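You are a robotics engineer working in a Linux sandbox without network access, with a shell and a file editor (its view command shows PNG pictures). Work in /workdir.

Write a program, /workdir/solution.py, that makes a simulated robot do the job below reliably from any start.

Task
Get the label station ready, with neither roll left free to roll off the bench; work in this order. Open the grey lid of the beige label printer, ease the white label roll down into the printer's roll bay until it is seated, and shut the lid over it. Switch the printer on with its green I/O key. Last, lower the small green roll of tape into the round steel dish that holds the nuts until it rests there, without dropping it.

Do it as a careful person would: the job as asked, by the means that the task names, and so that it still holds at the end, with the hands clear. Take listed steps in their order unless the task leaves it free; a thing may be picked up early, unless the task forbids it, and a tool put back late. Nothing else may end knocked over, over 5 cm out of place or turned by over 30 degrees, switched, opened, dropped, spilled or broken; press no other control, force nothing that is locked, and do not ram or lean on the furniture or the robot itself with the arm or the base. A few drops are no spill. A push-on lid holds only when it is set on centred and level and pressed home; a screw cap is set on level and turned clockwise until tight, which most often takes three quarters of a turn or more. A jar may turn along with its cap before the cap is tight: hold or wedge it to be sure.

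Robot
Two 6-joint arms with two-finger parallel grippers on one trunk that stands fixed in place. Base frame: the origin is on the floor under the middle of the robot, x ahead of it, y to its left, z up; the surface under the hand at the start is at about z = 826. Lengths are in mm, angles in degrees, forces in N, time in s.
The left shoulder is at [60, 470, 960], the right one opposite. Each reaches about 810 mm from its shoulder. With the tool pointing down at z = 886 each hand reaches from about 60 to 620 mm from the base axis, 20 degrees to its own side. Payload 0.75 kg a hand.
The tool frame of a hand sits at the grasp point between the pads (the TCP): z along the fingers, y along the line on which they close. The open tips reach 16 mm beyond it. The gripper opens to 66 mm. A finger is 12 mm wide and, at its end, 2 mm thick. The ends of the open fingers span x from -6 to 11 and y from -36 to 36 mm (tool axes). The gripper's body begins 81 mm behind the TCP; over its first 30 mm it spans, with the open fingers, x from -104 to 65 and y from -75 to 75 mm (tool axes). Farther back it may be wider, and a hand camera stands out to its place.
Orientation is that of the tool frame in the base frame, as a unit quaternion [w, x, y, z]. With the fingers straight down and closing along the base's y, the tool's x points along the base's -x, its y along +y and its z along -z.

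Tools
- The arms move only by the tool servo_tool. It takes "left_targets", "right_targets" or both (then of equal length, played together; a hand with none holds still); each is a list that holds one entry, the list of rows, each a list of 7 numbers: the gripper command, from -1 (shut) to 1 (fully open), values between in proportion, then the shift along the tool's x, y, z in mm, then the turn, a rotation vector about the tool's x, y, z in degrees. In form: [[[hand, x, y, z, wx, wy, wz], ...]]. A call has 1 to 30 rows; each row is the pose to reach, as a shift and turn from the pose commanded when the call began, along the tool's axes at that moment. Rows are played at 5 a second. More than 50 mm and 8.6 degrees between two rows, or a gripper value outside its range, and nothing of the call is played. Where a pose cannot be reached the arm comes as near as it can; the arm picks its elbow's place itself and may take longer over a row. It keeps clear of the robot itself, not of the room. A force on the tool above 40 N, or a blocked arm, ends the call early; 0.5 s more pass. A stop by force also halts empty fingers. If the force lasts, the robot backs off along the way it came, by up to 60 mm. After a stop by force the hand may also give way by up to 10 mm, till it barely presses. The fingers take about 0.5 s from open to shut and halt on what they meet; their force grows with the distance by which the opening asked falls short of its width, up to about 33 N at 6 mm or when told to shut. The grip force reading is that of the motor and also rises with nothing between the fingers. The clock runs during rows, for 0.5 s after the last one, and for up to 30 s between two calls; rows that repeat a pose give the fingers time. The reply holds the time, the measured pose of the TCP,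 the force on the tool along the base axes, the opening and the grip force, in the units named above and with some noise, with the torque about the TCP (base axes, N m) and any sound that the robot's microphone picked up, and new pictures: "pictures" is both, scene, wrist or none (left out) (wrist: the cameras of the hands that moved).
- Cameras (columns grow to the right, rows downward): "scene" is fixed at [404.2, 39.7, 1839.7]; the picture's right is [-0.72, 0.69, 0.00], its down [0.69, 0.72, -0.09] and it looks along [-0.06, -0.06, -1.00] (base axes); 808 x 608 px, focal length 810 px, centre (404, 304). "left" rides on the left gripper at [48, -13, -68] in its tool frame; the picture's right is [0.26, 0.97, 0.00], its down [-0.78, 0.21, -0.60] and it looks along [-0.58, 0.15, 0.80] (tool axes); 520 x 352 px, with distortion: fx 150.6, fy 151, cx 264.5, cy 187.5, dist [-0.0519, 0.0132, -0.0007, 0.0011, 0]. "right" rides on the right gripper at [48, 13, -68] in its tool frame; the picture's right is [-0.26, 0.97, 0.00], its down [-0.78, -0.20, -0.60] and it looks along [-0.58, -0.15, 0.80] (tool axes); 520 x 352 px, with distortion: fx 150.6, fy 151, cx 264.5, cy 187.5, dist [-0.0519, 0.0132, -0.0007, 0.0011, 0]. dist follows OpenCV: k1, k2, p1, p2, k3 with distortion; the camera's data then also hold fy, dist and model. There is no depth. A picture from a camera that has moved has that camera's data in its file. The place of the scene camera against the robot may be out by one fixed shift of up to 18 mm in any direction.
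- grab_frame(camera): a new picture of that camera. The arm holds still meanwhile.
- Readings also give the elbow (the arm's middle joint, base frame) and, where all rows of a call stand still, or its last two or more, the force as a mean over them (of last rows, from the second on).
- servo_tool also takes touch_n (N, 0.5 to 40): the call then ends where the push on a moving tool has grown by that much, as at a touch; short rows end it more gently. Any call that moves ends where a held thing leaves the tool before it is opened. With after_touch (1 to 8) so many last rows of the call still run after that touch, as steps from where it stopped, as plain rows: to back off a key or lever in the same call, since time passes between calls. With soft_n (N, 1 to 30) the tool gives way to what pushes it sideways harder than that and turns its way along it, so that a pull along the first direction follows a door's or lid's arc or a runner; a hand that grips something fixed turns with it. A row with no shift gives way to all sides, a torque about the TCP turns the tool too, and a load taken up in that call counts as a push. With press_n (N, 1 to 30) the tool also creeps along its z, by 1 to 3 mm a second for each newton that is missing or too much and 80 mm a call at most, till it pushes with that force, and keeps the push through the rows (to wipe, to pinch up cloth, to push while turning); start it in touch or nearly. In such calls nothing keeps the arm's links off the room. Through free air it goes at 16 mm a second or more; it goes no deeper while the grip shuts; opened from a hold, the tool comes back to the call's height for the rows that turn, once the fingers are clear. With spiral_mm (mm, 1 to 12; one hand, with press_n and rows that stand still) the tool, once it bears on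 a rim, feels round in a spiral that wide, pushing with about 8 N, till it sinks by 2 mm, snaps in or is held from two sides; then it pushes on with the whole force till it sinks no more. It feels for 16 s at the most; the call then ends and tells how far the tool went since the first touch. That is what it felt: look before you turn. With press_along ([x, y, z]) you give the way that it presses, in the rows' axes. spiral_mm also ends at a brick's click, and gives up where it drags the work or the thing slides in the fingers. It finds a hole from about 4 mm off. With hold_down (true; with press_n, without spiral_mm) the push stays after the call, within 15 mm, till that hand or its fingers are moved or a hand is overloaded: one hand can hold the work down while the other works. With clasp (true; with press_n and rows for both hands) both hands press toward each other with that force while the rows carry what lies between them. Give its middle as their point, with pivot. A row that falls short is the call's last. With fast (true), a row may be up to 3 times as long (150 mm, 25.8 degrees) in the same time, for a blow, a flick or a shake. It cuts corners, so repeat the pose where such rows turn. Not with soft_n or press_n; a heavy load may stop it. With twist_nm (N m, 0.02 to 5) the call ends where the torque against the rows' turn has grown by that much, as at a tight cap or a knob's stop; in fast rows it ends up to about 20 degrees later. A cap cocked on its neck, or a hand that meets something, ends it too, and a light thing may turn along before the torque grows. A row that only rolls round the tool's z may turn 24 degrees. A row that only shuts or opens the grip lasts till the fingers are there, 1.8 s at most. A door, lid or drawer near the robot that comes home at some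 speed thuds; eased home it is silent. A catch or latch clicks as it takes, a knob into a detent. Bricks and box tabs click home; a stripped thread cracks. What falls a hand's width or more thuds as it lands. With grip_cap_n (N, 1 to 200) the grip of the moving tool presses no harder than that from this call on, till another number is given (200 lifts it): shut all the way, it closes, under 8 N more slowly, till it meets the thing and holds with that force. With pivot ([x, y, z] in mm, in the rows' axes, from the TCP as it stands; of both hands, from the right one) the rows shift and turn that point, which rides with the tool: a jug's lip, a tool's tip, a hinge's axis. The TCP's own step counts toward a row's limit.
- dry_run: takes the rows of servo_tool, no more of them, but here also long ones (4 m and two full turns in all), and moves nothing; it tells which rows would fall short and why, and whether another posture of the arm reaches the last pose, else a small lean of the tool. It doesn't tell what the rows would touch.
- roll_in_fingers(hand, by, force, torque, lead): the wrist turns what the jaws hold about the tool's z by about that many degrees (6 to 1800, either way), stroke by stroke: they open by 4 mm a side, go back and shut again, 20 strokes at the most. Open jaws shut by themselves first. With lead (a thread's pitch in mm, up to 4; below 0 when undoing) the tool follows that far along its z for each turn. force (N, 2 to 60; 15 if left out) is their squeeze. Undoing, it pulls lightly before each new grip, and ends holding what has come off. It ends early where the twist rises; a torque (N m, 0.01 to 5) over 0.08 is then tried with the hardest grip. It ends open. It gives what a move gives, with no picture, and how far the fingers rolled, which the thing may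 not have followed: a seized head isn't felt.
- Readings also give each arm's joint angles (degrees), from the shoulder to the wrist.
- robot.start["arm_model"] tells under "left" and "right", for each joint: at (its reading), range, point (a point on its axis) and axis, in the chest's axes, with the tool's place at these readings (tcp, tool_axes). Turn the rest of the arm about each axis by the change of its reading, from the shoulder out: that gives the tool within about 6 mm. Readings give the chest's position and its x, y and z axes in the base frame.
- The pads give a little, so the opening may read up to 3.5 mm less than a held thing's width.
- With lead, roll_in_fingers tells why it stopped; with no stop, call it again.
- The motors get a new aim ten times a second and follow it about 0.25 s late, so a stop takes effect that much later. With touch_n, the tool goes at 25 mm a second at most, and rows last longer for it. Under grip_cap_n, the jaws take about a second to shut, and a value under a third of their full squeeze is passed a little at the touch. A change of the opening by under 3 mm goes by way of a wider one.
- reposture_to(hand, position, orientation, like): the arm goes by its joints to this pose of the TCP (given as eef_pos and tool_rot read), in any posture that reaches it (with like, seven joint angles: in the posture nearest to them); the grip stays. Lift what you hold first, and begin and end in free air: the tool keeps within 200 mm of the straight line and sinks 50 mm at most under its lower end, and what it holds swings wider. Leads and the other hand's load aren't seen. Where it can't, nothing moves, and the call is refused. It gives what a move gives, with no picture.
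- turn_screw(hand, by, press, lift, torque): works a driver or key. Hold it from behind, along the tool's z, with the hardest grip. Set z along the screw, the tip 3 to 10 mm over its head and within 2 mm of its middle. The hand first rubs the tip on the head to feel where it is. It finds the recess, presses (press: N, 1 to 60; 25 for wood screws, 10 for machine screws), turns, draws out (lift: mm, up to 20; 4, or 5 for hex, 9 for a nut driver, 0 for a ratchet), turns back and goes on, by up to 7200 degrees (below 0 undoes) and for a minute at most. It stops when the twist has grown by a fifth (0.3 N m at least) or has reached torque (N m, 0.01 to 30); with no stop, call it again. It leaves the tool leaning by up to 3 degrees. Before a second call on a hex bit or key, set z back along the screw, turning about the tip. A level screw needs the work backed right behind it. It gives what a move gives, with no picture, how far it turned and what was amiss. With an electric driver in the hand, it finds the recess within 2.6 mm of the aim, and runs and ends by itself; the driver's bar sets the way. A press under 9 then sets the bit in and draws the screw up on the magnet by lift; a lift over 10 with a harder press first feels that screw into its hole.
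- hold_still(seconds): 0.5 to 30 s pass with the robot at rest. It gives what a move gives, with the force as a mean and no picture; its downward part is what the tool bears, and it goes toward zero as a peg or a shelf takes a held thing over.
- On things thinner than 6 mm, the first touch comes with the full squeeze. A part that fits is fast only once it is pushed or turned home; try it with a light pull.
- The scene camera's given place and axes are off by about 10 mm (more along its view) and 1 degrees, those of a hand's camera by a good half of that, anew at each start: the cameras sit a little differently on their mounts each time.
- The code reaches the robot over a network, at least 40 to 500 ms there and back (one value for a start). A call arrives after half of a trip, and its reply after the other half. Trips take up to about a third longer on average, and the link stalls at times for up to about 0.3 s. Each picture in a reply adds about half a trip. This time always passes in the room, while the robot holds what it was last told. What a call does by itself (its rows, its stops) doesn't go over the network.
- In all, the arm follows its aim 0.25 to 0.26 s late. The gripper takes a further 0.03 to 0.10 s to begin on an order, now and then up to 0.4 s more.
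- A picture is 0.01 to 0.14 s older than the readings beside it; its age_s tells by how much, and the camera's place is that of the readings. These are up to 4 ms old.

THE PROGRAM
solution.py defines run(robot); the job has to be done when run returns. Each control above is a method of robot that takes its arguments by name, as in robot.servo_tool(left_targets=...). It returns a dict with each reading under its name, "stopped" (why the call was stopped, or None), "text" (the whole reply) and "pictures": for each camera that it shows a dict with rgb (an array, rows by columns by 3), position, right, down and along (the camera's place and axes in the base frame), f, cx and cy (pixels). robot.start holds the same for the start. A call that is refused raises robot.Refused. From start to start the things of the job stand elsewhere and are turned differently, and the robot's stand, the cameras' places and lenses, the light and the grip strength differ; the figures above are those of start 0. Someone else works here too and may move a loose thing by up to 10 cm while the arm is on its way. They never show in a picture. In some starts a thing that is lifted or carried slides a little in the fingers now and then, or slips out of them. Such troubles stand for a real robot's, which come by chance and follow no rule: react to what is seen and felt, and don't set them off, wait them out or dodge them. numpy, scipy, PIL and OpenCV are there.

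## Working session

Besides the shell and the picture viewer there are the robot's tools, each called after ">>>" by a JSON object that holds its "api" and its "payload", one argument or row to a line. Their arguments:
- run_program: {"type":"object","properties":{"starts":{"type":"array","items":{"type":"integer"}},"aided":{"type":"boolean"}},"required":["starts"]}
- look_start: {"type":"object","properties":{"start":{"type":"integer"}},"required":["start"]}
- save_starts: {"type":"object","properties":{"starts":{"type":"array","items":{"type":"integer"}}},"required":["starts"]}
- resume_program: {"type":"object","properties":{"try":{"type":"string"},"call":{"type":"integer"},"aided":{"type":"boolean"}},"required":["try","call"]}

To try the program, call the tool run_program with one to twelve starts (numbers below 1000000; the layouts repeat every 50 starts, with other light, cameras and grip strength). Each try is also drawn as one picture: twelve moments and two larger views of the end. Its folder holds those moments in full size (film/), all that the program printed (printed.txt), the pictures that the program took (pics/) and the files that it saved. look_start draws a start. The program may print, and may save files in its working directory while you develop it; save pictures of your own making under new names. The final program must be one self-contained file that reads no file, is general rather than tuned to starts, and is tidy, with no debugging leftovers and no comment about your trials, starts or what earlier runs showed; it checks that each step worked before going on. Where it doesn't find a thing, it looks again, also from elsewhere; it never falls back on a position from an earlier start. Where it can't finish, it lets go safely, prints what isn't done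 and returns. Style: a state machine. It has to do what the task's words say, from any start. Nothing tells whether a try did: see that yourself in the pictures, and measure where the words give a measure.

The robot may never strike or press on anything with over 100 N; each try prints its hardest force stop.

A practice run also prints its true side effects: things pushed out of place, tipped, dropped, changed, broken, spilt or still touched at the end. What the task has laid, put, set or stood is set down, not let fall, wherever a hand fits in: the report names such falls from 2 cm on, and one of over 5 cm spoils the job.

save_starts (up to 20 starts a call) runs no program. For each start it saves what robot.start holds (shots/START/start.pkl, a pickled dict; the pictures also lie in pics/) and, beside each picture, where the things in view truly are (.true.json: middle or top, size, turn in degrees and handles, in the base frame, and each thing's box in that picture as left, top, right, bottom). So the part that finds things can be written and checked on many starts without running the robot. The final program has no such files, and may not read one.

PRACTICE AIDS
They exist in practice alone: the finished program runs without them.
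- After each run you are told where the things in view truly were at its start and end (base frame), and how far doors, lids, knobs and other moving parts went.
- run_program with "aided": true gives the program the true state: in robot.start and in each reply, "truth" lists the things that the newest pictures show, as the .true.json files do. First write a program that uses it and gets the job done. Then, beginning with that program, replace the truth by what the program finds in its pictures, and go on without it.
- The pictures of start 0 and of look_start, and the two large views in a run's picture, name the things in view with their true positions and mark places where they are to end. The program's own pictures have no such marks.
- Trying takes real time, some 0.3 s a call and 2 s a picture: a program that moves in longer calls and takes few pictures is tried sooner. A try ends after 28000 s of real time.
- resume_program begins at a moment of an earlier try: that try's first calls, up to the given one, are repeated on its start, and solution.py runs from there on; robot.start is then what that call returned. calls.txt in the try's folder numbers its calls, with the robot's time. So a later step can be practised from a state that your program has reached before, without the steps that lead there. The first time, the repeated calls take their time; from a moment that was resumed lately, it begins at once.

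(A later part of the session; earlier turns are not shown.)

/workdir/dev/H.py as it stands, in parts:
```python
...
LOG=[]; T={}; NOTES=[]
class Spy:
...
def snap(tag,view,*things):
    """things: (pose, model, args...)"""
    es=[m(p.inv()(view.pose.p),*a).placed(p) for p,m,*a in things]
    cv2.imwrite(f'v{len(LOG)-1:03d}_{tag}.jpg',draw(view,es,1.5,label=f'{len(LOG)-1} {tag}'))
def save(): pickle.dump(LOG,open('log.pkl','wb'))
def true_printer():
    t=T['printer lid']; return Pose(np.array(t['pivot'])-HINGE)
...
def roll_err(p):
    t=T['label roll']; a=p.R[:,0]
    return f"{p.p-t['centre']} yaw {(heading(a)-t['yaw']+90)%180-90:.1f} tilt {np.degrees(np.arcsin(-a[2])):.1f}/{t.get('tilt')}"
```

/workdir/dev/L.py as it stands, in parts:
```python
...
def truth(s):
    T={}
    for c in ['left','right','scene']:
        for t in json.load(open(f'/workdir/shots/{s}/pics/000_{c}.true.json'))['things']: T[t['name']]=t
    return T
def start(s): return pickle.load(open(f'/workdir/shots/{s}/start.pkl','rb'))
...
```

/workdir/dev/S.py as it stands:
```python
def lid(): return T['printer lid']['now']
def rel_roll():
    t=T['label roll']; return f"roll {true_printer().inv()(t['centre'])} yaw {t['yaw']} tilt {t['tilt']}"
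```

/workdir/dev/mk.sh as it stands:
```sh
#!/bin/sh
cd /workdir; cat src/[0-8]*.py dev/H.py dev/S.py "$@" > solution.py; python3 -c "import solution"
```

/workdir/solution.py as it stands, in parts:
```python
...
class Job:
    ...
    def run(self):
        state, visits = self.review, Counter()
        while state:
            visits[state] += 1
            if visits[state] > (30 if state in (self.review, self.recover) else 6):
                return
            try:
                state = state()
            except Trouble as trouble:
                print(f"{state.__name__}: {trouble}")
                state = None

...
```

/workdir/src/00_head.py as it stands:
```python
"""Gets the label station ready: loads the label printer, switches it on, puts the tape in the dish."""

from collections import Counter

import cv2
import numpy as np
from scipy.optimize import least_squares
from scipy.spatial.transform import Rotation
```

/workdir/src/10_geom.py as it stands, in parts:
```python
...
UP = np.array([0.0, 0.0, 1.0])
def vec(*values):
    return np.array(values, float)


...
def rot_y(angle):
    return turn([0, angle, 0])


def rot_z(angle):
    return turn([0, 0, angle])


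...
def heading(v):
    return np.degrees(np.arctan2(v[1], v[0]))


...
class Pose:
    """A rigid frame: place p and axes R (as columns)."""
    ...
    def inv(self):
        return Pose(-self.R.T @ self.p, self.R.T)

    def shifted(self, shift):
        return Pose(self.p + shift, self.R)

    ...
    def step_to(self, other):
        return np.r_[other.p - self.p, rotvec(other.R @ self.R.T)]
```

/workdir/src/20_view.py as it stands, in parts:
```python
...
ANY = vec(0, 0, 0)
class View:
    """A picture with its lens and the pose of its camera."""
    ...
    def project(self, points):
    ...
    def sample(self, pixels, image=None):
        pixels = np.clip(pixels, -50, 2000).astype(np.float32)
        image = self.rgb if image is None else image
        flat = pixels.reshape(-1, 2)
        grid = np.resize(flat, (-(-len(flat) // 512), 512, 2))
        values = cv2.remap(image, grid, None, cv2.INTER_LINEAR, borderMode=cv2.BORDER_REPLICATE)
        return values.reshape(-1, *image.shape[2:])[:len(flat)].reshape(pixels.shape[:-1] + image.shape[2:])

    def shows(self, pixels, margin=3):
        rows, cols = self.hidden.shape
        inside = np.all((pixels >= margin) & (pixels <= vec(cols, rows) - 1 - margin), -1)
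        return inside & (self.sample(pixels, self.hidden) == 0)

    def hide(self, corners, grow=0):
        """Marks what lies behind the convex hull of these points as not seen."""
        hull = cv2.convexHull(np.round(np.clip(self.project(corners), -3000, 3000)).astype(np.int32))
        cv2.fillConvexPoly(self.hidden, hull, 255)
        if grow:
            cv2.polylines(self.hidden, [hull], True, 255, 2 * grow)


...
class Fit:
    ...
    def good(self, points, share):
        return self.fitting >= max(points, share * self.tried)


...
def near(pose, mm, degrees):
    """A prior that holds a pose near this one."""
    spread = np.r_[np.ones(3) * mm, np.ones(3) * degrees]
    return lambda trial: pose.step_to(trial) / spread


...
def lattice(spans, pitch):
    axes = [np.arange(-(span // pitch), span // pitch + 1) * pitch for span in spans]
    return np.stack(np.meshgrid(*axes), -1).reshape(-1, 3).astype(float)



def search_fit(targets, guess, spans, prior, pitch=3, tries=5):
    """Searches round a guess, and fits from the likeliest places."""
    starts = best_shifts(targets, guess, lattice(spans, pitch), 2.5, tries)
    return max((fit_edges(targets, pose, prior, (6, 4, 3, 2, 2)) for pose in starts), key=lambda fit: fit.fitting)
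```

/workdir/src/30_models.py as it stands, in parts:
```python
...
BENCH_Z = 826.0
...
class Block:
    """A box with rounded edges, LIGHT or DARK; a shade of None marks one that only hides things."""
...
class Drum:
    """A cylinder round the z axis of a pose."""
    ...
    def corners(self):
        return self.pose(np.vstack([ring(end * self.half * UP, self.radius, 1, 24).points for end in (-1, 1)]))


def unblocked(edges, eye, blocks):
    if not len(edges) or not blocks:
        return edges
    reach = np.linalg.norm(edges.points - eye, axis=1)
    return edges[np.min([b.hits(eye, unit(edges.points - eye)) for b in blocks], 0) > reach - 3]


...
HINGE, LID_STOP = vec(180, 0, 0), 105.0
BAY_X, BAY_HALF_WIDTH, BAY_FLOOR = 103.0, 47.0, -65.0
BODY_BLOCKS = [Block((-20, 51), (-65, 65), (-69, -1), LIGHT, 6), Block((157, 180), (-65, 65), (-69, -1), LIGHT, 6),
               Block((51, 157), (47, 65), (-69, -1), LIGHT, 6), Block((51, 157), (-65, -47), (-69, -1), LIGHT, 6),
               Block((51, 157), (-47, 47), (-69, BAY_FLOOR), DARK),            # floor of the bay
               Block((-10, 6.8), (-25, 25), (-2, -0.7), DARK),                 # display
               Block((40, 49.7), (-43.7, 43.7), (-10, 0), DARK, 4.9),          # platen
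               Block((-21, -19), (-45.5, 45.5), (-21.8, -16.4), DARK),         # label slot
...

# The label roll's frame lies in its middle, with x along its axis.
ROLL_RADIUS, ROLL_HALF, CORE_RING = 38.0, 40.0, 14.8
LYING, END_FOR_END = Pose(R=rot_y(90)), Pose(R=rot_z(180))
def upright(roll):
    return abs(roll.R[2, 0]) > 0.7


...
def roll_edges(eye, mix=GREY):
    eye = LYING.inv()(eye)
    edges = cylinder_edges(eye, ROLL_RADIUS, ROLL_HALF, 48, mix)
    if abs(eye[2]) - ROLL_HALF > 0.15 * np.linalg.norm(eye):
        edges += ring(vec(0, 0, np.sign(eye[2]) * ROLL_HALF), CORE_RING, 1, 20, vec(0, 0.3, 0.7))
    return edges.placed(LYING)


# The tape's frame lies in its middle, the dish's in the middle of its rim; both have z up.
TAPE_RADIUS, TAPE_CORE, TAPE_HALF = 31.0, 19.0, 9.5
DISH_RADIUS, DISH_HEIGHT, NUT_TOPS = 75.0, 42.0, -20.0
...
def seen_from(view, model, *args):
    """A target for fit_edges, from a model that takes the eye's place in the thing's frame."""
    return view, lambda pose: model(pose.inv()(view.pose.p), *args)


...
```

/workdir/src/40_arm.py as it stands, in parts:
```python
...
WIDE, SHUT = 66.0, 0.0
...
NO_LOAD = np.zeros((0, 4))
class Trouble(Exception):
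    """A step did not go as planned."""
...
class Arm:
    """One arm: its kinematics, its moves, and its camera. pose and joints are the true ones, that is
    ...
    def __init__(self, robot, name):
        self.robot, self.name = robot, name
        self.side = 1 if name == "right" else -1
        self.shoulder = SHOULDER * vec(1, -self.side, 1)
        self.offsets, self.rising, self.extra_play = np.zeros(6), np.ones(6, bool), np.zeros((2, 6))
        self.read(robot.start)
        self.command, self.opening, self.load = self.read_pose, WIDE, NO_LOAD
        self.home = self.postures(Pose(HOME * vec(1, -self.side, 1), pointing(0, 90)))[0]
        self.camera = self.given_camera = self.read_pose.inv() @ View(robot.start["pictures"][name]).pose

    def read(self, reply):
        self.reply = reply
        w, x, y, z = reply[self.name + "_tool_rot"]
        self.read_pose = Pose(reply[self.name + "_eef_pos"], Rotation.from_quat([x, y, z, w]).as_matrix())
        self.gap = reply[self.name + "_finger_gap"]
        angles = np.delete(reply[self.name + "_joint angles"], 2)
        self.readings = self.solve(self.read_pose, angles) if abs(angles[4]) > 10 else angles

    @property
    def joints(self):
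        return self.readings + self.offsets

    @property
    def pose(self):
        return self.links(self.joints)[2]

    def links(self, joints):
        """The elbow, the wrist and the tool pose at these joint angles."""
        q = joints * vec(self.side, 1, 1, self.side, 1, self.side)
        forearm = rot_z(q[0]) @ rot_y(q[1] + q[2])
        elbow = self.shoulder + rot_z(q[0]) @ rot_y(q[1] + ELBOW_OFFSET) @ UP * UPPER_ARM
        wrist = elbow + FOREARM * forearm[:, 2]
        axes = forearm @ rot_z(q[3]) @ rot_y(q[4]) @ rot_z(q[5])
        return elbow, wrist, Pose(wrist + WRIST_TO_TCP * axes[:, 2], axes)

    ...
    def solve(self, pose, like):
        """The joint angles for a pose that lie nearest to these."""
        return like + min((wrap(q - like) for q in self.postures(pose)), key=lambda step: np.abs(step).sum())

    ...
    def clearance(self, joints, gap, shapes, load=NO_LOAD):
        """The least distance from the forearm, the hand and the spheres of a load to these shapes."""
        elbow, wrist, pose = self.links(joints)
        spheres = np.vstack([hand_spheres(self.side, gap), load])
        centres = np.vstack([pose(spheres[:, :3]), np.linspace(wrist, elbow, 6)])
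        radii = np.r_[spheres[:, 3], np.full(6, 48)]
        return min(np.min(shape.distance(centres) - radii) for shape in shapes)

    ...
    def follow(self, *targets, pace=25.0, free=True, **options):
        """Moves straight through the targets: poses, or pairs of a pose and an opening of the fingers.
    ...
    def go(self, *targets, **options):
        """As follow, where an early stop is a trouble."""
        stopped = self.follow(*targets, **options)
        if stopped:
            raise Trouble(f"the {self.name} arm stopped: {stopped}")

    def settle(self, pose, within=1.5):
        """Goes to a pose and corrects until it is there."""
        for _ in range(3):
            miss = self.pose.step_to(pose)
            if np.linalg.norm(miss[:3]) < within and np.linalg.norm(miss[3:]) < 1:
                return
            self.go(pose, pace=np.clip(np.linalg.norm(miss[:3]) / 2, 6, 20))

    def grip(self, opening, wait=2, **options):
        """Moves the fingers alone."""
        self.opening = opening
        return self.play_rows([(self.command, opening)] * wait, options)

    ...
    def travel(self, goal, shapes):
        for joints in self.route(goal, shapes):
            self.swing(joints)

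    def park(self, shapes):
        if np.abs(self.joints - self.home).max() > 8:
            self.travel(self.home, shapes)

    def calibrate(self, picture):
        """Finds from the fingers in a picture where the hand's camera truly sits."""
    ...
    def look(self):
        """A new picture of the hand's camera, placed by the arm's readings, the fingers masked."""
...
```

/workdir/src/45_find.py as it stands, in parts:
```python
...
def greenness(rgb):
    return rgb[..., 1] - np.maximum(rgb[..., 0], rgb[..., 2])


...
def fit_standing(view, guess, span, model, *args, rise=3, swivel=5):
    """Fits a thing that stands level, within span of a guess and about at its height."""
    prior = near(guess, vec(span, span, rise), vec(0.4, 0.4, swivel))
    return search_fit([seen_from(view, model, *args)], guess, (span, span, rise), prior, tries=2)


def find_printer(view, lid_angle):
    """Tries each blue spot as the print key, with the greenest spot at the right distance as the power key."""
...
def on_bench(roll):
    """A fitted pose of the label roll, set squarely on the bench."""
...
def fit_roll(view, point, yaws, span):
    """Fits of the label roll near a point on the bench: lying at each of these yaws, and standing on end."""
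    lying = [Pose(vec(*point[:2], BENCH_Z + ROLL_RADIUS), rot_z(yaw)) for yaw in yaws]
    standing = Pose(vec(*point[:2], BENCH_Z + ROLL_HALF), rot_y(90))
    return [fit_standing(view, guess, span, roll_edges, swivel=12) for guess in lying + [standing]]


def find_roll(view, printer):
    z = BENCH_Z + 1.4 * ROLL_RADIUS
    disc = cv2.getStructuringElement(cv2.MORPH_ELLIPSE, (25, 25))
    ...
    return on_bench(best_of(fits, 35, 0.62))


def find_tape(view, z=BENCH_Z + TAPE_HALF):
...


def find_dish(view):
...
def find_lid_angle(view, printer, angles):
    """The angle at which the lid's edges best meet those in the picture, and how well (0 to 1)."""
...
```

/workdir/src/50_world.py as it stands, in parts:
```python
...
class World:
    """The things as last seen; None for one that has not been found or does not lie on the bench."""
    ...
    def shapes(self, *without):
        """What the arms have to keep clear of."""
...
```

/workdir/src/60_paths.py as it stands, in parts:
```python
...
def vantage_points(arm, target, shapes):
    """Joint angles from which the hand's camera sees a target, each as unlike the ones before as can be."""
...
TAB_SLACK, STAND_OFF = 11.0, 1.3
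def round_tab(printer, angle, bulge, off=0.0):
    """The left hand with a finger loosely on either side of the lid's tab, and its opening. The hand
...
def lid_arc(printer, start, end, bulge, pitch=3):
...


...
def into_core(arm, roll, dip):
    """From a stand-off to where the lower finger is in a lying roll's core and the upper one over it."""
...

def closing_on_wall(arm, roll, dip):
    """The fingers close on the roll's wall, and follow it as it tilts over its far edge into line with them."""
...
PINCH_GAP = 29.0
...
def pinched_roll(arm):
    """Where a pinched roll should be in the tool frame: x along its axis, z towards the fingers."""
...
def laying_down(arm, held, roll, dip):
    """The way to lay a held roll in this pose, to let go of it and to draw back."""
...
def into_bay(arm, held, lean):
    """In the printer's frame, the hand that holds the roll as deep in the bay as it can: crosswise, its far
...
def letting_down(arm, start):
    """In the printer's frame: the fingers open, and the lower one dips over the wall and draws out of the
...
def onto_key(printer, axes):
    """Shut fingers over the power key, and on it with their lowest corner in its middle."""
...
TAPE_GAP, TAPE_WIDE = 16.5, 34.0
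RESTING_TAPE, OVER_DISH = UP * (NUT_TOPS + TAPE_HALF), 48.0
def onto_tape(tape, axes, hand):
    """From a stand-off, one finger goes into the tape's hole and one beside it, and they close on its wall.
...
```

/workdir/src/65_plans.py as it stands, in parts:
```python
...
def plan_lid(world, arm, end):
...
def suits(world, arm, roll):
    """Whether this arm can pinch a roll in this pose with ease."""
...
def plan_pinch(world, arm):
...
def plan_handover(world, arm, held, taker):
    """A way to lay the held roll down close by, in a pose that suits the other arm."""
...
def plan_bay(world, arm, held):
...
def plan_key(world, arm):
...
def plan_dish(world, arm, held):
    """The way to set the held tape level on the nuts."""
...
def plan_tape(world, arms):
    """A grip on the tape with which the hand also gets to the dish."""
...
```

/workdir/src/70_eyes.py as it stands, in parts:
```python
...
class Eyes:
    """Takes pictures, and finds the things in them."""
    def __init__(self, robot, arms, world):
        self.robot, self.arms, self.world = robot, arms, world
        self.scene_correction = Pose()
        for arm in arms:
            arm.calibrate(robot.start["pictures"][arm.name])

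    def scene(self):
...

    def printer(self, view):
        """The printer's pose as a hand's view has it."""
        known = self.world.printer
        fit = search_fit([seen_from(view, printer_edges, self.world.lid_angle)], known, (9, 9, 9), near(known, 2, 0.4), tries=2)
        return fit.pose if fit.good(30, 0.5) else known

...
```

View /workdir/dev/c.jpg

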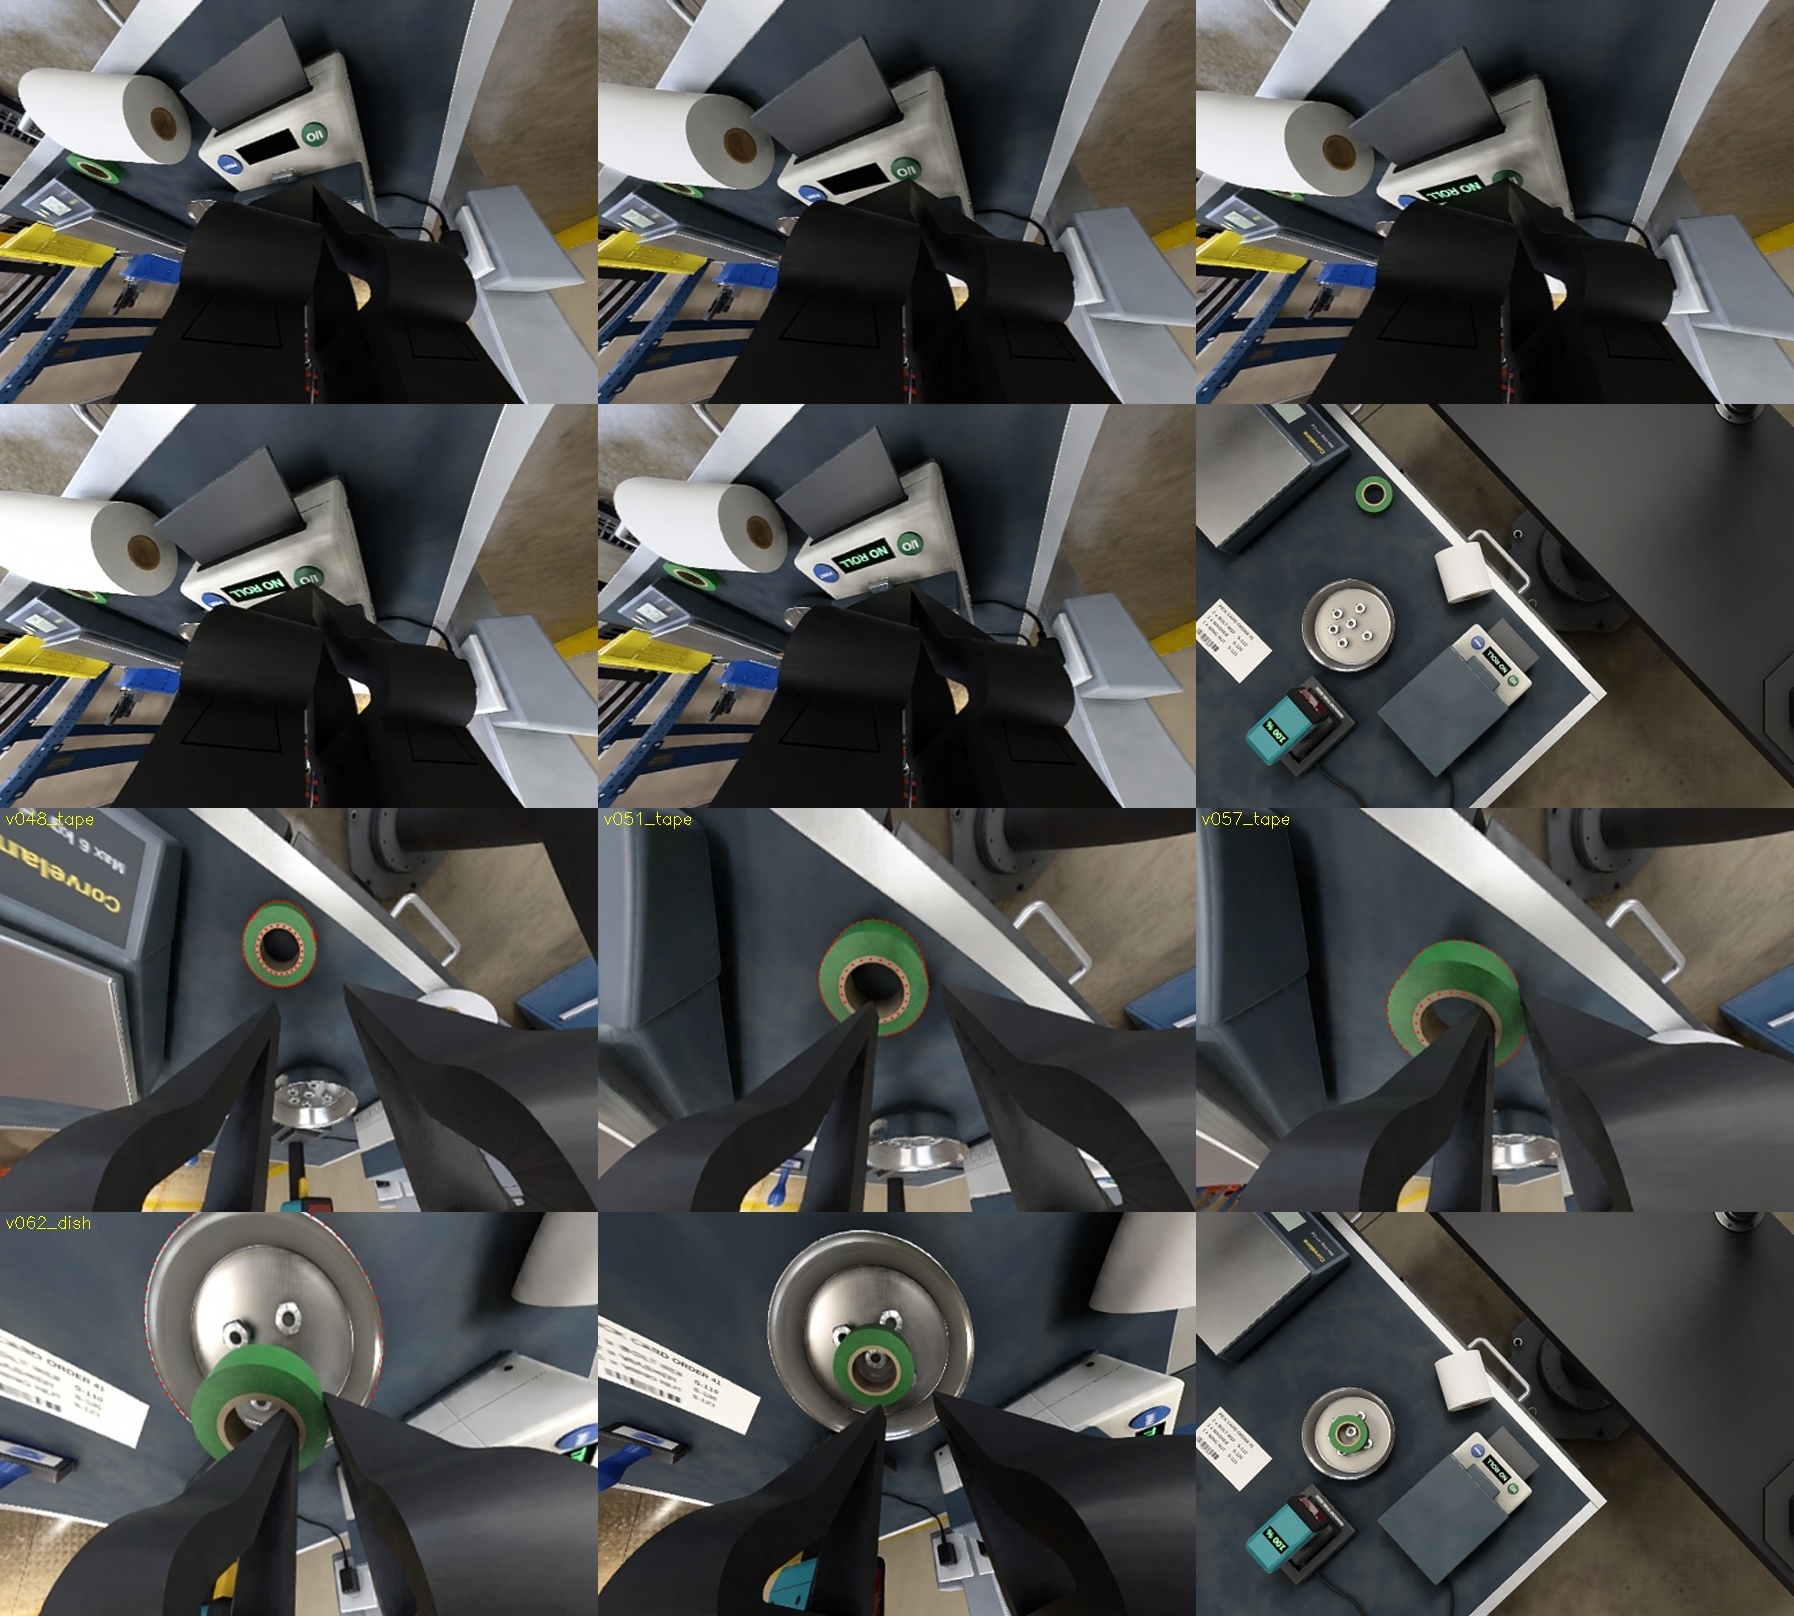

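```bash
cd /workdir; python3 - <<'EOF'
import pickle,glob
S=set()
for f in sorted(glob.glob('runs/*/log.pkl')):
    try: L=pickle.load(open(f,'rb'))
    except Exception as e: continue
    for e in L:
        r=e[-1] if isinstance(e,(tuple,list)) else e
        if isinstance(r,dict) and r.get('stopped'): S.add((r['stopped'][:200], ' | '.join(l for l in r['text'].split('\n') if not l.startswith(('left_','right_','t:','chest')))[:260]))
for s in list(S)[:10]: print(s)
EOF
cat > dev/t9.py <<'EOF'
exec(open('dev/L.py').read())
for c in (19,20,20.5,21,21.5,22):
    TAPE_CORE=c; out=[]
    for s in range(0,20,2):
        T=truth(s); v=View(start(s)['pictures']['scene'])
        f=fit_standing(v,Pose(T['insulating tape']['centre']),24,tape_edges); out.append(round(f.fitting/f.tried,2))
    print(c,out)
EOF
python3 dev/t9.py; cat runs/014_start4/printed.txt | tail -32 | cut -c1-170; ls runs/014_start4/pics/*.png | tail -8
```

```text
('stopped in row 1 (right hand): the held thing left the tool; the commanded pose is now the measured one', "right joints allow a turn about the tool's z of: [140.0, -200.0] | stopped in row 1 (right hand): the held thing left the tool; the commanded pose is now the measured one")
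('stopped in row 3 (left hand): the force on the tool passed its limit at 40 N (the readings are from after the stop); the commanded pose is now the measured one', "left joints allow a turn about the tool's z of: [60.0, -290.0] | stops so far: 1, the hardest at 40 N | stopped in row 3 (left hand): the force on the tool passed its limit at 40 N (the readings are from after the stop); the commanded pose is now the measured ")
('stopped in row 7 (left hand): the held thing left the tool; the commanded pose is now the measured one', "left joints allow a turn about the tool's z of: [120.0, -230.0] | stopped in row 7 (left hand): the held thing left the tool; the commanded pose is now the measured one")
('stopped in row 9 (right hand): the held thing left the tool; the commanded pose is now the measured one', "right joints allow a turn about the tool's z of: [180.0, -160.0] | stopped in row 9 (right hand): the held thing left the tool; the commanded pose is now the measured one")
19 [0.74, 0.82, 0.72, 0.85, 0.86, 0.8, 0.69, 0.72, 0.74, 0.57]
20 [0.97, 0.93, 0.8, 0.94, 1.0, 0.85, 0.82, 0.94, 1.0, 0.65]
20.5 [0.97, 0.94, 0.82, 0.94, 1.0, 0.86, 0.84, 0.93, 1.0, 0.81]
21 [0.97, 0.99, 0.86, 0.94, 1.0, 0.99, 0.82, 0.94, 1.0, 0.96]
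21.5 [0.9, 0.9, 0.9, 0.9, 0.94, 0.89, 0.72, 0.95, 0.94, 0.8]
22 [0.75, 0.84, 0.81, 0.64, 0.8, 0.84, 0.71, 0.79, 0.8, 0.65]
   roll [-15.    4.2  -9.3] yaw -1.9 tilt -0.0/17
gripped  [45] l [247.5 -77.5 907.6]  F [-0.5 -2.4 -9.4] gap 29.2 20.3 J [ 89.  42.  81. -80.  65.  28.]
lifted   [46] l [247.7 -75.1 929.5]  F [  0.    1.2 -11.2] gap 28.5 19.2 J [ 89.  40.  80. -78.  66.  24.]
   held fit 72 72 vs true [1.1 2.8 0.7] yaw -0.4 tilt 20.3/20 vs nominal [-0.3  1.5  0.3] [-0.  -1.1  1.5]
lean 0 [ 16.5  12.7 115.5 -92.3 -69.7 -35.6]
over     [51] l [ 399.3  175.  1002.9]  F [1.9 2.2 2.9] gap 28.3 18.5 J [ 16.  13. 115. -93. -70. -36.]
   held fit 42 72 vs true [1.5 2.8 0.5] yaw 0.5 tilt 14.9/16 vs nominal [-0.1  1.2 -0.5] [-0.   0.1  1.3]
local [ 0.1  3.1  0.7 -0.2 -0.2 -0.2]
roll [95. -3. 48.] yaw -91.0 tilt 14
low      [60] l [399.3 175.8 932.8] [-0.4 -0.4 -0.6  0.2 -0.2 -0.3] F [ 2.9 -1.8  4. ] gap 28.2 18.2 J [ 16.  23. 118. -87. -71. -51.]
roll [96. -3. -1.] yaw -91.0 tilt 14
let      [64] l [399.  176.2 934.8] [-0.8  0.7 -1.1  0.1 -0.1 -0.2] F [ 10.3  -2.  -10.5] gap 34.8 1.2 J [ 16.  23. 119. -87. -71. -50.]
       roll [95. -3. -6.] yaw -90.0 tilt 20
let      [66] l [398.9 175.1 934.1] [-0.7  1.1 -1.4  0.3 -0.1 -0.1] F [ -1.    2.1 -11.1] gap 39.4 0.6 J [ 17.  21. 118. -90. -67. -47.]
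       roll [95. -3. -8.] yaw -90.0 tilt 19
let      [68] l [398.7 173.7 933.3] [-0.9  1.8 -2.   0.7  0.1 -0.2] F [ -1.6   2.  -11.3] gap 45.4 1.5 J [ 18.  19. 118. -94. -63. -42.]
       roll [ 95.  -2. -11.] yaw -90.0 tilt 18
let      [70] l [398.6 172.2 931.8] [-0.9  2.8 -4.2  0.6  0.5 -0. ] F [ -1.1   4.1 -12.1] gap 51.1 1.3 J [ 19.  17. 117. -98. -59. -37.]
       roll [ 95.  -2. -14.] yaw -90.0 tilt 17
let      [72] l [399.  170.  931.8] [-0.4  3.3 -4.7  0.6  0.4  0.1] F [ -0.9   4.1 -13.1] gap 57.0 1.7 J [  21.   16.  116. -102.  -56.  -32.]
       roll [ 95.  -2. -16.] yaw -90.0 tilt 16
let      [74] l [398.8 163.8 931.2] [-0.6  2.7 -5.4  0.4  0.4 -0.1] F [  0.9   2.4 -12.8] gap 66.1 0.0 J [  24.   14.  113. -113.  -52.  -21.]
       roll [ 95.  -1. -18.] yaw -90.0 tilt 15
let      [76] l [398.7 160.5 928.1] [-0.7  2.2 -4.   0.4  0.2 -0.2] F [ -0.2   2.3 -10.7] gap 66.1 0.0 J [  27.   14.  110. -125.  -49.   -8.]
       roll [ 95.  -1. -18.] yaw -90.0 tilt 15
let      [78] l [398.7 159.  927.8] [-0.7  2.4 -0.   0.1  0.2 -0. ] F [-12.7   8.   -1.6] gap 66.1 0.0 J [  30.   14.  106. -138.  -49.    4.]
       roll [ 96.  -1. -18.] yaw -90.0 tilt 15
let      [80] l [400.1 164.2 930.3] [ 0.7  1.6 -1.3  0.3 -0.3 -0.2] F [13.6 -9.  -5. ] gap 66.1 0.0 J [  29.   13.  106. -138.  -50.    4.]
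       roll [ 97.   0. -19.] yaw -91.0 tilt 13
let      [82] l [400.  170.9 937.3] [ 0.6  0.3  0.5  0.3 -0.4 -0.5] F [13.5 -8.2 -3. ] gap 66.1 0.0 J [  28.   12.  106. -139.  -51.    4.]
       roll [ 97.  -2. -27.] yaw -90.0 tilt 4
roll [ 97.  -2. -27.] yaw -90.0 tilt 4
runs/014_start4/pics/091_right.png
runs/014_start4/pics/093_right.png
runs/014_start4/pics/096_right.png
runs/014_start4/pics/098_right.png
runs/014_start4/pics/100_right.png
runs/014_start4/pics/102_right.png
runs/014_start4/pics/105_left.png
runs/014_start4/pics/106_right.png
```

```bash
cd /workdir; python3 - <<'EOF'
p='/workdir/src/30_models.py'; s=open(p).read()
s=s.replace("TAPE_RADIUS, TAPE_CORE, TAPE_HALF = 31.0, 19.0, 9.5","TAPE_RADIUS, TAPE_CORE, TAPE_HALF = 31.0, 20.9, 9.5")
s=s.replace('''# The tape's frame lies''','''SEATED = Pose([BAY_X, 0, BAY_FLOOR + ROLL_RADIUS], rot_z(90))


def roll_in_bay_edges(eye, printer):
    """The edges of the roll that the printer leaves in sight; printer is its pose in the roll's frame."""
    blocks = [Block(*zip(block.low, block.high), pose=printer) for block in BODY_BLOCKS]
    return unblocked(roll_edges(eye, ANY), eye, blocks)


# The tape's frame lies''')
open(p,'w').write(s)

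p='/workdir/src/45_find.py'; s=open(p).read()
s+='''

def patch(view, pose, spans):
    """The colours of a level patch round the origin of a pose, as far as the picture shows it."""
    pixels = view.project(pose(lattice((*spans, 0), 1)))
    return view.sample(pixels)[view.shows(pixels)]


def bay_filled(view, printer):
    """Whether the open bay, dark when empty, is as bright as the printer's body."""
    bay, body = (patch(view, printer @ Pose(at), spans) for at, spans in (((BAY_X, 0, 0), (20, 20)), ((24, 0, 0), (5, 40))))
    return len(bay) > 0 and len(body) > 0 and np.percentile(bay.mean(-1), 70) > 0.6 * np.median(body)


def find_roll_in_bay(view, printer):
    """The pose, in the printer's frame, of a roll that lies more or less across the bay."""
    target = view, lambda pose: roll_in_bay_edges(pose.inv()(view.pose.p), pose.inv() @ printer)
    guesses = [printer @ SEATED.shifted(abs(tilt) * 0.7 * UP) @ Pose(R=rot_y(tilt)) for tilt in (0, -15, 15, -30, 30)]
    fits = [search_fit([target], guess, (15, 9, 6), near(guess, 10, vec(6, 1, 6)), tries=2) for guess in guesses]
    roll = best_of(fits, 25, 0.5)
    return roll and printer.inv() @ roll


def display_lit(view, printer):
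    colours = patch(view, printer @ Pose([-1.5, 0, -0.7]), (5, 20))
    return np.sum((colours[:, 1] > 70) & (greenness(colours) > 15)) > 25
'''
open(p,'w').write(s)

p='/workdir/src/40_arm.py'; s=open(p).read()
s=s.replace('''        self.offsets, self.rising, self.extra_play = np.zeros(6), np.ones(6, bool), np.zeros((2, 6))
''','''        self.offsets, self.rising, self.extra_play = np.zeros(6), np.ones(6, bool), np.zeros((2, 6))
        self.clicks = 0
''')
s=s.replace('''        self.reply = reply
''','''        self.reply = reply
        self.clicks += "click" in reply["text"]
''')
s=s.replace('''    def settle(self''','''    def work(self, path, pace):
        """Follows a path of (pose, gap) in touch with a thing, and goes on where that slides off a finger."""
        for _ in range(4):
            stopped = self.follow(*path, pace=pace, free=False)
            if not stopped:
                return
            if "left the tool" not in stopped:
                break
            path = path[int(np.argmin([np.linalg.norm(self.pose.step_to(pose)) + abs(gap - self.gap) for pose, gap in path])):]
        raise Trouble(f"the {self.name} arm stopped: {stopped}")

    def settle(self''')
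s=s.replace('''    def links(self, joints):''','''    @property
    def holding(self):
        return len(self.load) > 0 and self.gap > 6

    def links(self, joints):''')
open(p,'w').write(s)

p='/workdir/src/70_eyes.py'; s=open(p).read()
s=s[:s.index("    def printer(self, view):")]
s+='''
def printer_near(view, known, lid_angle):
    """The printer's pose as a hand's view has it."""
    fit = search_fit([seen_from(view, printer_edges, lid_angle)], known, (9, 9, 9), near(known, 2, 0.4), tries=2)
    return fit.pose if fit.good(30, 0.5) else known


def lid_near(view, printer, expected):
    return find_lid_angle(view, printer, np.arange(max(expected - 12, 0), min(expected + 12, LID_STOP) + 1))[0]


def roll_near(view, known, span):
    """The label roll on the bench near its known pose, with x the way that it was; None if it is not there."""
    if span > 10:
        roll = best_of(fit_roll(view, known.p, heading(known.R[:, 0]) + vec(0, 45, 90, 135), span), 25, 0.55)
    else:
        roll = best_of([fit_standing(view, known, span, roll_edges, swivel=span / 2)], 25, 0.55)
    roll = on_bench(roll)
    if roll and upright(roll) and upright(known):
        return Pose(roll.p, known.R)
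    return roll @ END_FOR_END if roll and roll.R[:, 0] @ known.R[:, 0] < 0 else roll


def tape_near(view, known, span):
    tape = best_of([fit_standing(view, known, span, tape_edges)], 25, 0.55)
    return tape and Pose(vec(*tape.p[:2], (tape.p[2] + BENCH_Z + TAPE_HALF) / 2))


def held_near(arm, view, held, model, *args):
    """Where a held thing now is in the tool frame."""
    known = arm.pose @ held
    guesses = [known] + [arm.pose @ Pose(R=rot_y(swing)) @ held for swing in (-20, 20)]
    fits = [search_fit([seen_from(view, model, *args)], guess, (9, 9, 9), near(guess, 6, 8), tries=3) for guess in guesses]
    pose = best_of(fits[:1], 25, 0.8) or best_of(fits, 20, 0.5)
    return arm.pose.inv() @ pose if pose else held


def differ(a, b, mm, degrees=180.0):
    step = a.step_to(b)
    return np.linalg.norm(step[:3]) > mm or np.linalg.norm(step[3:]) > degrees
'''
s=s.replace("self.scene_correction\n\ndef printer_near","self.scene_correction\n\n\ndef printer_near")
open(p,'w').write(s)
EOF
cat > src/80_job.py <<'EOF'


# ---------------------------------------------------------------- the job

LID_OPEN, LID_ENOUGH, LID_SHUT, LID_PRESSED = 94.0, 78.0, 2.0, -3.0
VISITS, REVIEWS = 7, 40
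STEPS = ("open the lid", "seat the label roll", "shut the lid", "switch the printer on", "lay the tape in the dish")


class Job:
    """The state machine. Each state is a method that returns the next one; after each step, review
    looks at the bench and finds from what it sees which step is due."""

    def __init__(self, robot):
        self.robot, self.world = robot, World()
        self.left, self.right = self.arms = [Arm(robot, name) for name in ("left", "right")]
        self.eyes = Eyes(robot, self.arms, self.world)
        self.done, self.calibrated, self.loaded = 0, False, False
        # While a thing is carried: by which arm, its pose in the tool frame, the way to put it back
        # where it came from, and the state that sets it down.
        self.carrier = self.held = self.way_back = self.onward = None

    def run(self):
        state, visits = self.find_station, Counter()
        while state:
            visits[state] += 1
            if visits[state] > (REVIEWS if state in (self.review, self.recover) else VISITS):
                state = self.give_up
            try:
                state = state()
            except (Trouble, self.robot.Refused) as trouble:
                print(f"{state.__name__}: {trouble}")
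                state = self.recover

    # ------------------------------------------------ looking

    def overview(self):
        """Parks the arms and notes where the scene camera has the loose things."""
        world = self.world
        for arm in self.arms:
            arm.park(world.shapes())
        view = self.eyes.scene()
        world.printer = world.printer or self.eyes.find("printer", lambda v: find_printer(v, world.lid_angle), view)
        world.dish, world.tape = find_dish(view) or world.dish, find_tape(view)
        world.roll = None if self.loaded else find_roll(view, world.printer)
        return view

    def find_station(self):
        self.overview()
        self.eyes.calibrate()
        self.calibrated = True
        return self.review

    def review(self):
        world, find, view = self.world, self.eyes.find, self.overview()
        world.lid_angle = find_lid_angle(view, world.printer, np.arange(0, LID_STOP, 2))[0]
        if not self.loaded:
            self.done = int(world.lid_angle >= LID_ENOUGH)
            if not self.done:
                return self.open_lid
            if bay_filled(view, world.printer):
                world.roll = None
                return self.check_bay
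            world.roll = world.roll or find("label roll", lambda v: find_roll(v, world.printer), view)
            return self.fetch_roll
        self.done = 2
        if world.lid_angle > LID_SHUT:
            return self.shut_lid
        self.done = 3
        if not display_lit(view, world.printer):
            return self.switch_on
        self.done = 4
        world.dish = find("dish", find_dish, view)
        world.tape = world.tape or find("tape", find_tape, view)
        if np.linalg.norm((world.tape.p - world.dish.p)[:2]) > DISH_RADIUS - TAPE_RADIUS:
            return self.fetch_tape
        print("The label station is ready.")
        return None

    # ------------------------------------------------ the lid

    def swing_lid(self, end):
        world, arm = self.world, self.left
        joints, bulge = plan_lid(world, arm, end)
        arm.grip(round_tab(world.printer, world.lid_angle, bulge, STAND_OFF)[1], wait=1)
        arm.travel(joints, world.shapes())
        view = arm.look()
        printer = printer_near(view, world.printer, world.lid_angle)
        start = lid_near(view, printer, world.lid_angle)
        arm.go(round_tab(printer, start, bulge, STAND_OFF), round_tab(printer, start, bulge), pace=8)
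        arm.settle(round_tab(printer, start, bulge)[0])
        arm.work(lid_arc(printer, start, end, bulge)[1:], pace=12)
        world.lid_angle = max(end, 0)
        arm.work([round_tab(printer, world.lid_angle, bulge, off) for off in (0, STAND_OFF)], pace=12)
        return self.review

    def open_lid(self):
        return self.swing_lid(LID_OPEN)

    def shut_lid(self):
        return self.swing_lid(LID_PRESSED)

    # ------------------------------------------------ carrying

    def lift(self, arm, gaps, way_back):
        """Shuts the fingers and lifts the thing a little. gaps is the range that tells of a proper hold."""
        arm.grip(SHUT)
        if not gaps[0] < arm.gap < gaps[1]:
            arm.opening = arm.gap
            arm.work(way_back, pace=6)
            raise Trouble("the fingers did not take hold")
        raised = arm.pose.shifted(25 * UP)
        self.carrier, self.way_back = arm, (arm.solve(raised, arm.joints), way_back)
        arm.load = np.array([[*self.held.p, 45]])
        arm.go(raised, pace=8, free=False)

    def see_load(self, model, *args):
        """Checks that the load is still held, and sees how; returns the view with the load masked."""
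        arm = self.carrier
        if not arm.holding:
            raise Trouble("the load has slipped out of the fingers")
        view = arm.look()
        self.held = held_near(arm, view, self.held, model, *args)
        return view

    def let_go(self, path, pace):
        arm = self.carrier
        arm.opening = arm.gap - 4
        arm.load = NO_LOAD
        arm.work(path, pace)

    # ------------------------------------------------ the label roll

    def fetch_roll(self):
        world = self.world
        arm = self.left if suits(world, self.left, world.roll) else self.right
        (self.right if arm is self.left else self.left).park(world.shapes())
        joints, (roll, dip) = plan_pinch(world, arm)
        arm.grip(WIDE, wait=1)
        arm.travel(joints, world.shapes())
        for span in (24, 6):
            world.roll = roll_near(arm.look(), roll, span)
            if not world.roll or differ(world.roll, roll, span + 6, 12):
                if span < 10:
                    arm.go(into_core(arm, roll, dip)[0], pace=15)
                print("The label roll is not where it was.")
                return self.fetch_roll if world.roll else self.review
            roll = world.roll
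            entry = into_core(arm, roll, dip)
            arm.go(*entry[:2] if span > 10 else entry[1:2], pace=15)
            arm.settle(entry[1][0])
        arm.go(*entry[2:], pace=5, free=False)
        closing = closing_on_wall(arm, roll, dip)
        arm.work(closing, pace=5)
        self.held, self.onward = pinched_roll(arm), self.seat_roll if arm is self.left else self.lay_roll
        self.lift(arm, (PINCH_GAP - 6, PINCH_GAP + 5), (entry + closing)[::-1])
        world.roll = None
        self.see_load(roll_edges, ANY)
        return self.onward

    def lay_roll(self):
        """Lays the held roll on the bench, turned so that the left hand can take it."""
        world, arm = self.world, self.carrier
        joints, (roll, dip) = plan_handover(world, arm, self.held, self.left)
        arm.travel(joints, world.shapes())
        self.see_load(roll_edges, ANY)
        path = laying_down(arm, self.held, roll, dip)
        arm.go(path[0][0], path[1][0], pace=6, free=False)
        world.roll = roll
        self.let_go(path[1:], pace=5)
        return self.review

    def seat_roll(self):
        world, arm = self.world, self.left
        joints, lean = plan_bay(world, arm, self.held)
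        arm.travel(joints, world.shapes())
        view = self.see_load(roll_edges, ANY)
        view.hide(Drum(arm.pose @ self.held @ LYING, ROLL_RADIUS, ROLL_HALF).corners(), 3)
        printer = printer_near(view, world.printer, world.lid_angle)
        deepest = into_bay(arm, self.held, lean)
        over = printer @ deepest.shifted(50 * UP)
        arm.go(over, pace=10)
        arm.settle(over)
        arm.go(printer @ deepest, pace=5, free=False)
        if differ(arm.pose, printer @ deepest, 9):
            raise Trouble("the label roll does not go down into the bay")
        path = [(printer @ pose, gap) for pose, gap in letting_down(arm, deepest)[1:]]
        self.let_go(path + [(path[-1][0].shifted(printer.R @ vec(0, 20, 40)), WIDE)], pace=4)
        return self.check_bay

    def check_bay(self):
        world, arm = self.world, self.left
        for _, joints in zip(range(4), vantage_points(arm, world.printer([BAY_X, 0, 0]), world.shapes())):
            arm.travel(joints, world.shapes())
            view = arm.look()
            roll = find_roll_in_bay(view, printer_near(view, world.printer, world.lid_angle))
            if roll:
                self.loaded = roll.p[2] < SEATED.p[2] + 4.5 and abs(roll.R[2, 0]) < 0.13 and abs(roll.R[0, 0]) < 0.3
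                return self.review
        return self.review

    # ------------------------------------------------ the power key

    def switch_on(self):
        world, arm = self.world, self.left
        joints, axes = plan_key(world, arm)
        arm.grip(SHUT, wait=1)
        arm.travel(joints, world.shapes())
        view = arm.look()
        printer = printer_near(view, world.printer, 0)
        if display_lit(view, printer):
            return self.review
        over, close, touching = (pose for pose, _ in onto_key(printer, axes))
        arm.go(close, pace=8)
        arm.settle(close, within=1)
        clicks = arm.clicks
        for depth in (2, 4, 7, 10):
            if arm.clicks == clicks:
                arm.go(touching.shifted(-depth * UP), pace=4, free=False)
        arm.go(close, over, pace=8, free=False)
        return self.review

    # ------------------------------------------------ the tape

    def fetch_tape(self):
        world = self.world
        joints, (arm, axes, hand) = plan_tape(world, self.arms)
        arm.grip(TAPE_WIDE, wait=1)
        arm.travel(joints, world.shapes())
        for span in (24, 6):
            tape = tape_near(arm.look(), world.tape, span)
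            if not tape:
                arm.go(onto_tape(world.tape, axes, hand)[0], pace=15)
                print("The tape is not where it was.")
                return self.review
            world.tape, path = tape, onto_tape(tape, axes, hand)
            arm.go(path[1], pace=15)
            arm.settle(path[1][0])
        arm.work(path[2:], pace=5)
        self.held, self.onward = arm.pose.inv() @ tape, self.set_tape
        self.lift(arm, (TAPE_GAP - 7, TAPE_GAP + 3), path[::-1])
        world.tape = None
        self.see_load(tape_edges)
        return self.onward

    def set_tape(self):
        world, arm = self.world, self.carrier
        joints, yaw = plan_dish(world, arm, self.held)
        arm.travel(joints, world.shapes())
        view = self.see_load(tape_edges)
        view.hide(Drum(arm.pose @ self.held, TAPE_RADIUS, TAPE_HALF).corners(), 3)
        dish = best_of([fit_standing(view, world.dish, 15, dish_edges)], 20, 0.6)
        if not dish:
            print("The dish is not where it was.")
            arm.travel(self.way_back[0], world.shapes())
            world.dish = find_dish(self.eyes.scene()) or find_dish(arm.look()) or world.dish
            return self.set_tape
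        world.dish = Pose(vec(*dish.p[:2], (dish.p[2] + BENCH_Z + DISH_HEIGHT) / 2))
        resting = Pose(world.dish(RESTING_TAPE), rot_z(yaw)) @ self.held.inv()
        arm.go(resting.shifted(10 * UP), pace=10)
        arm.settle(resting.shifted(10 * UP))
        arm.go(resting.shifted(-2 * UP), pace=4, free=False)
        clear = resting.shifted(1.5 * np.sign(self.held.p[1]) * resting.R[:, 1])
        self.let_go([(clear.shifted(rise * UP), TAPE_GAP + 10) for rise in (0, 20, 60)], pace=5)
        return self.review

    # ------------------------------------------------ when something goes wrong

    def draw_back(self, arm):
        """Takes an empty hand back the way that it points, and up, if it is close to anything."""
        arm.load = NO_LOAD
        for step in (-40 * arm.pose.R[:, 2] + 10 * UP, 40 * UP):
            if arm.clearance(arm.joints, arm.gap, self.world.shapes()) < 20:
                with suppress(Trouble, self.robot.Refused):
                    arm.follow(arm.pose.shifted(step), pace=8, free=False)

    def recover(self):
        for arm in self.arms:
            arm.read(self.robot.hold_still(seconds=0.5))
            if arm.holding:
                if arm.clearance(arm.joints, arm.gap, self.world.shapes(), arm.load) < 10:
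                    arm.follow(arm.pose.shifted(40 * UP), pace=8, free=False)
                return self.onward
            self.draw_back(arm)
        return self.review if self.calibrated else self.find_station

    def give_up(self):
        for arm in self.arms:
            with suppress(Trouble, self.robot.Refused):
                if arm.holding:
                    joints, path = self.way_back
                    arm.travel(joints, self.world.shapes())
                    arm.follow(path[0][0], pace=6, free=False)
                    self.let_go(path, pace=5)
                self.draw_back(arm)
                arm.park(self.world.shapes())
        print("Not done: " + "; ".join(STEPS[self.done:]) + ".")
EOF
cat > src/90_run.py <<'EOF'


def run(robot):
    Job(robot).run()
EOF
sed -i 's/^from collections import Counter$/from collections import Counter\nfrom contextlib import suppress/' src/00_head.py
cat > dev/full.py <<'EOF'
# full run with diagnostics (truth only for logging)
OUT=open('diag.txt','w')
def say(*a): print(*a,file=OUT,flush=True)
_print=print
def print(*a,**k):
    if 'file' in k: return _print(*a,**k)
    _print(*a,file=OUT,flush=True)
    if not str(a[0]).startswith('   ['): _print(*a)
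def tr(name):
    t=T.get(name); return None if t is None else np.array(t['centre'])
def status():
    if not T: return ''
    o=f"lid {lid()}"
    if 'label roll' in T: o+=' '+rel_roll()
    if 'insulating tape' in T: t=T['insulating tape']; o+=f" tape {t['centre']} {t['tilt']}"
    return o
SEQ=[]
def wrap_state(n):
    f=getattr(Job,n)
    def g(self):
        say(f'== {n} [{len(LOG)-1}] t{self.robot.t:.0f}',status()); SEQ.append(n); return f(self)
    g.__name__=n; setattr(Job,n,g)
for n in 'find_station review open_lid shut_lid fetch_roll lay_roll seat_roll check_bay switch_on fetch_tape set_tape recover give_up'.split(): wrap_state(n)
_best_of=best_of; LAST=[None]
def best_of(fits,p,sh):
    f=max(fits,key=lambda x:x.fitting/max(x.tried,p)); LAST[0]=f; return _best_of(fits,p,sh)
def fs(): f=LAST[0]; return f'{f.fitting}/{f.tried}'
def wrapf(n,after):
    f=globals()[n]
    def g(*a,**k):
        r=f(*a,**k)
        try: after(r,*a,**k)
        except Exception as e: say('diag error',n,repr(e))
        return r
    globals()[n]=g
def rerr(p): return '' if p is None or 'label roll' not in T else roll_err(p)
def terr(p): return '' if p is None or 'insulating tape' not in T else p.p-tr('insulating tape')
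wrapf('roll_near',lambda r,v,k,s:(say('  roll_near',s,fs(),r and k.step_to(r),'err',rerr(r)),snap('roll',v,(LAST[0].pose,roll_edges))))
wrapf('tape_near',lambda r,v,k,s:(say('  tape_near',s,fs(),r and k.step_to(r),'err',terr(r)),snap('tape',v,(LAST[0].pose,tape_edges))))
wrapf('held_near',lambda r,a,v,h,m,*x:(say('  held',fs(),'change',h.step_to(r),'err',rerr(a.pose@r) if m is roll_edges else terr(a.pose@r),'gap',a.gap),snap('held',v,(a.pose@r,m))))
wrapf('find_roll',lambda r,v,p:say('  find_roll',fs(),r and r.p,rerr(r)))
wrapf('find_tape',lambda r,v:say('  find_tape',fs(),r and r.p,terr(r)))
wrapf('find_dish',lambda r,v:say('  find_dish',fs(),r and r.p))
wrapf('find_lid_angle',lambda r,v,p,a:say('  lid',r[0],round(r[1],2),'true',lid() if T else ''))
wrapf('printer_near',lambda r,v,k,l:say('  printer_near',k.step_to(r),'err',true_printer().step_to(r) if T else ''))
wrapf('find_roll_in_bay',lambda r,v,p:(say('  in bay',fs(),r and r.p,r and r.R[:,0]*57.3,status()),snap('bay',v,(LAST[0].pose,roll_edges))))
wrapf('display_lit',lambda r,v,p:say('  lit',r,int(np.sum(((c:=patch(v,p@Pose([-1.5,0,-.7]),(5,20)))[:,1]>70)&(greenness(c)>15)))))
wrapf('bay_filled',lambda r,v,p:say('  bay filled',r))
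wrapf('plan_pinch',lambda r,w,a:say('  pinch',a.name,'az',round(heading(r[1][0].R[:,0])),'dip',r[1][1],r[0]))
_work=Arm.work
def work(self,path,pace):
    _work(self,path,pace); say(f'  work [{len(LOG)-1}] miss',path[-1][0].step_to(self.pose),'gap',self.gap,status())
Arm.work=work
def run(robot):
    robot=Spy(robot); t=time.process_time()
    try: Job(robot).run()
    finally:
        say('END',status()); save(); _print(' '.join(s for s in SEQ if s!='review'),f'cpu {time.process_time()-t:.0f}')
EOF
dev/mk.sh dev/full.py
```

```text
(no output)
```

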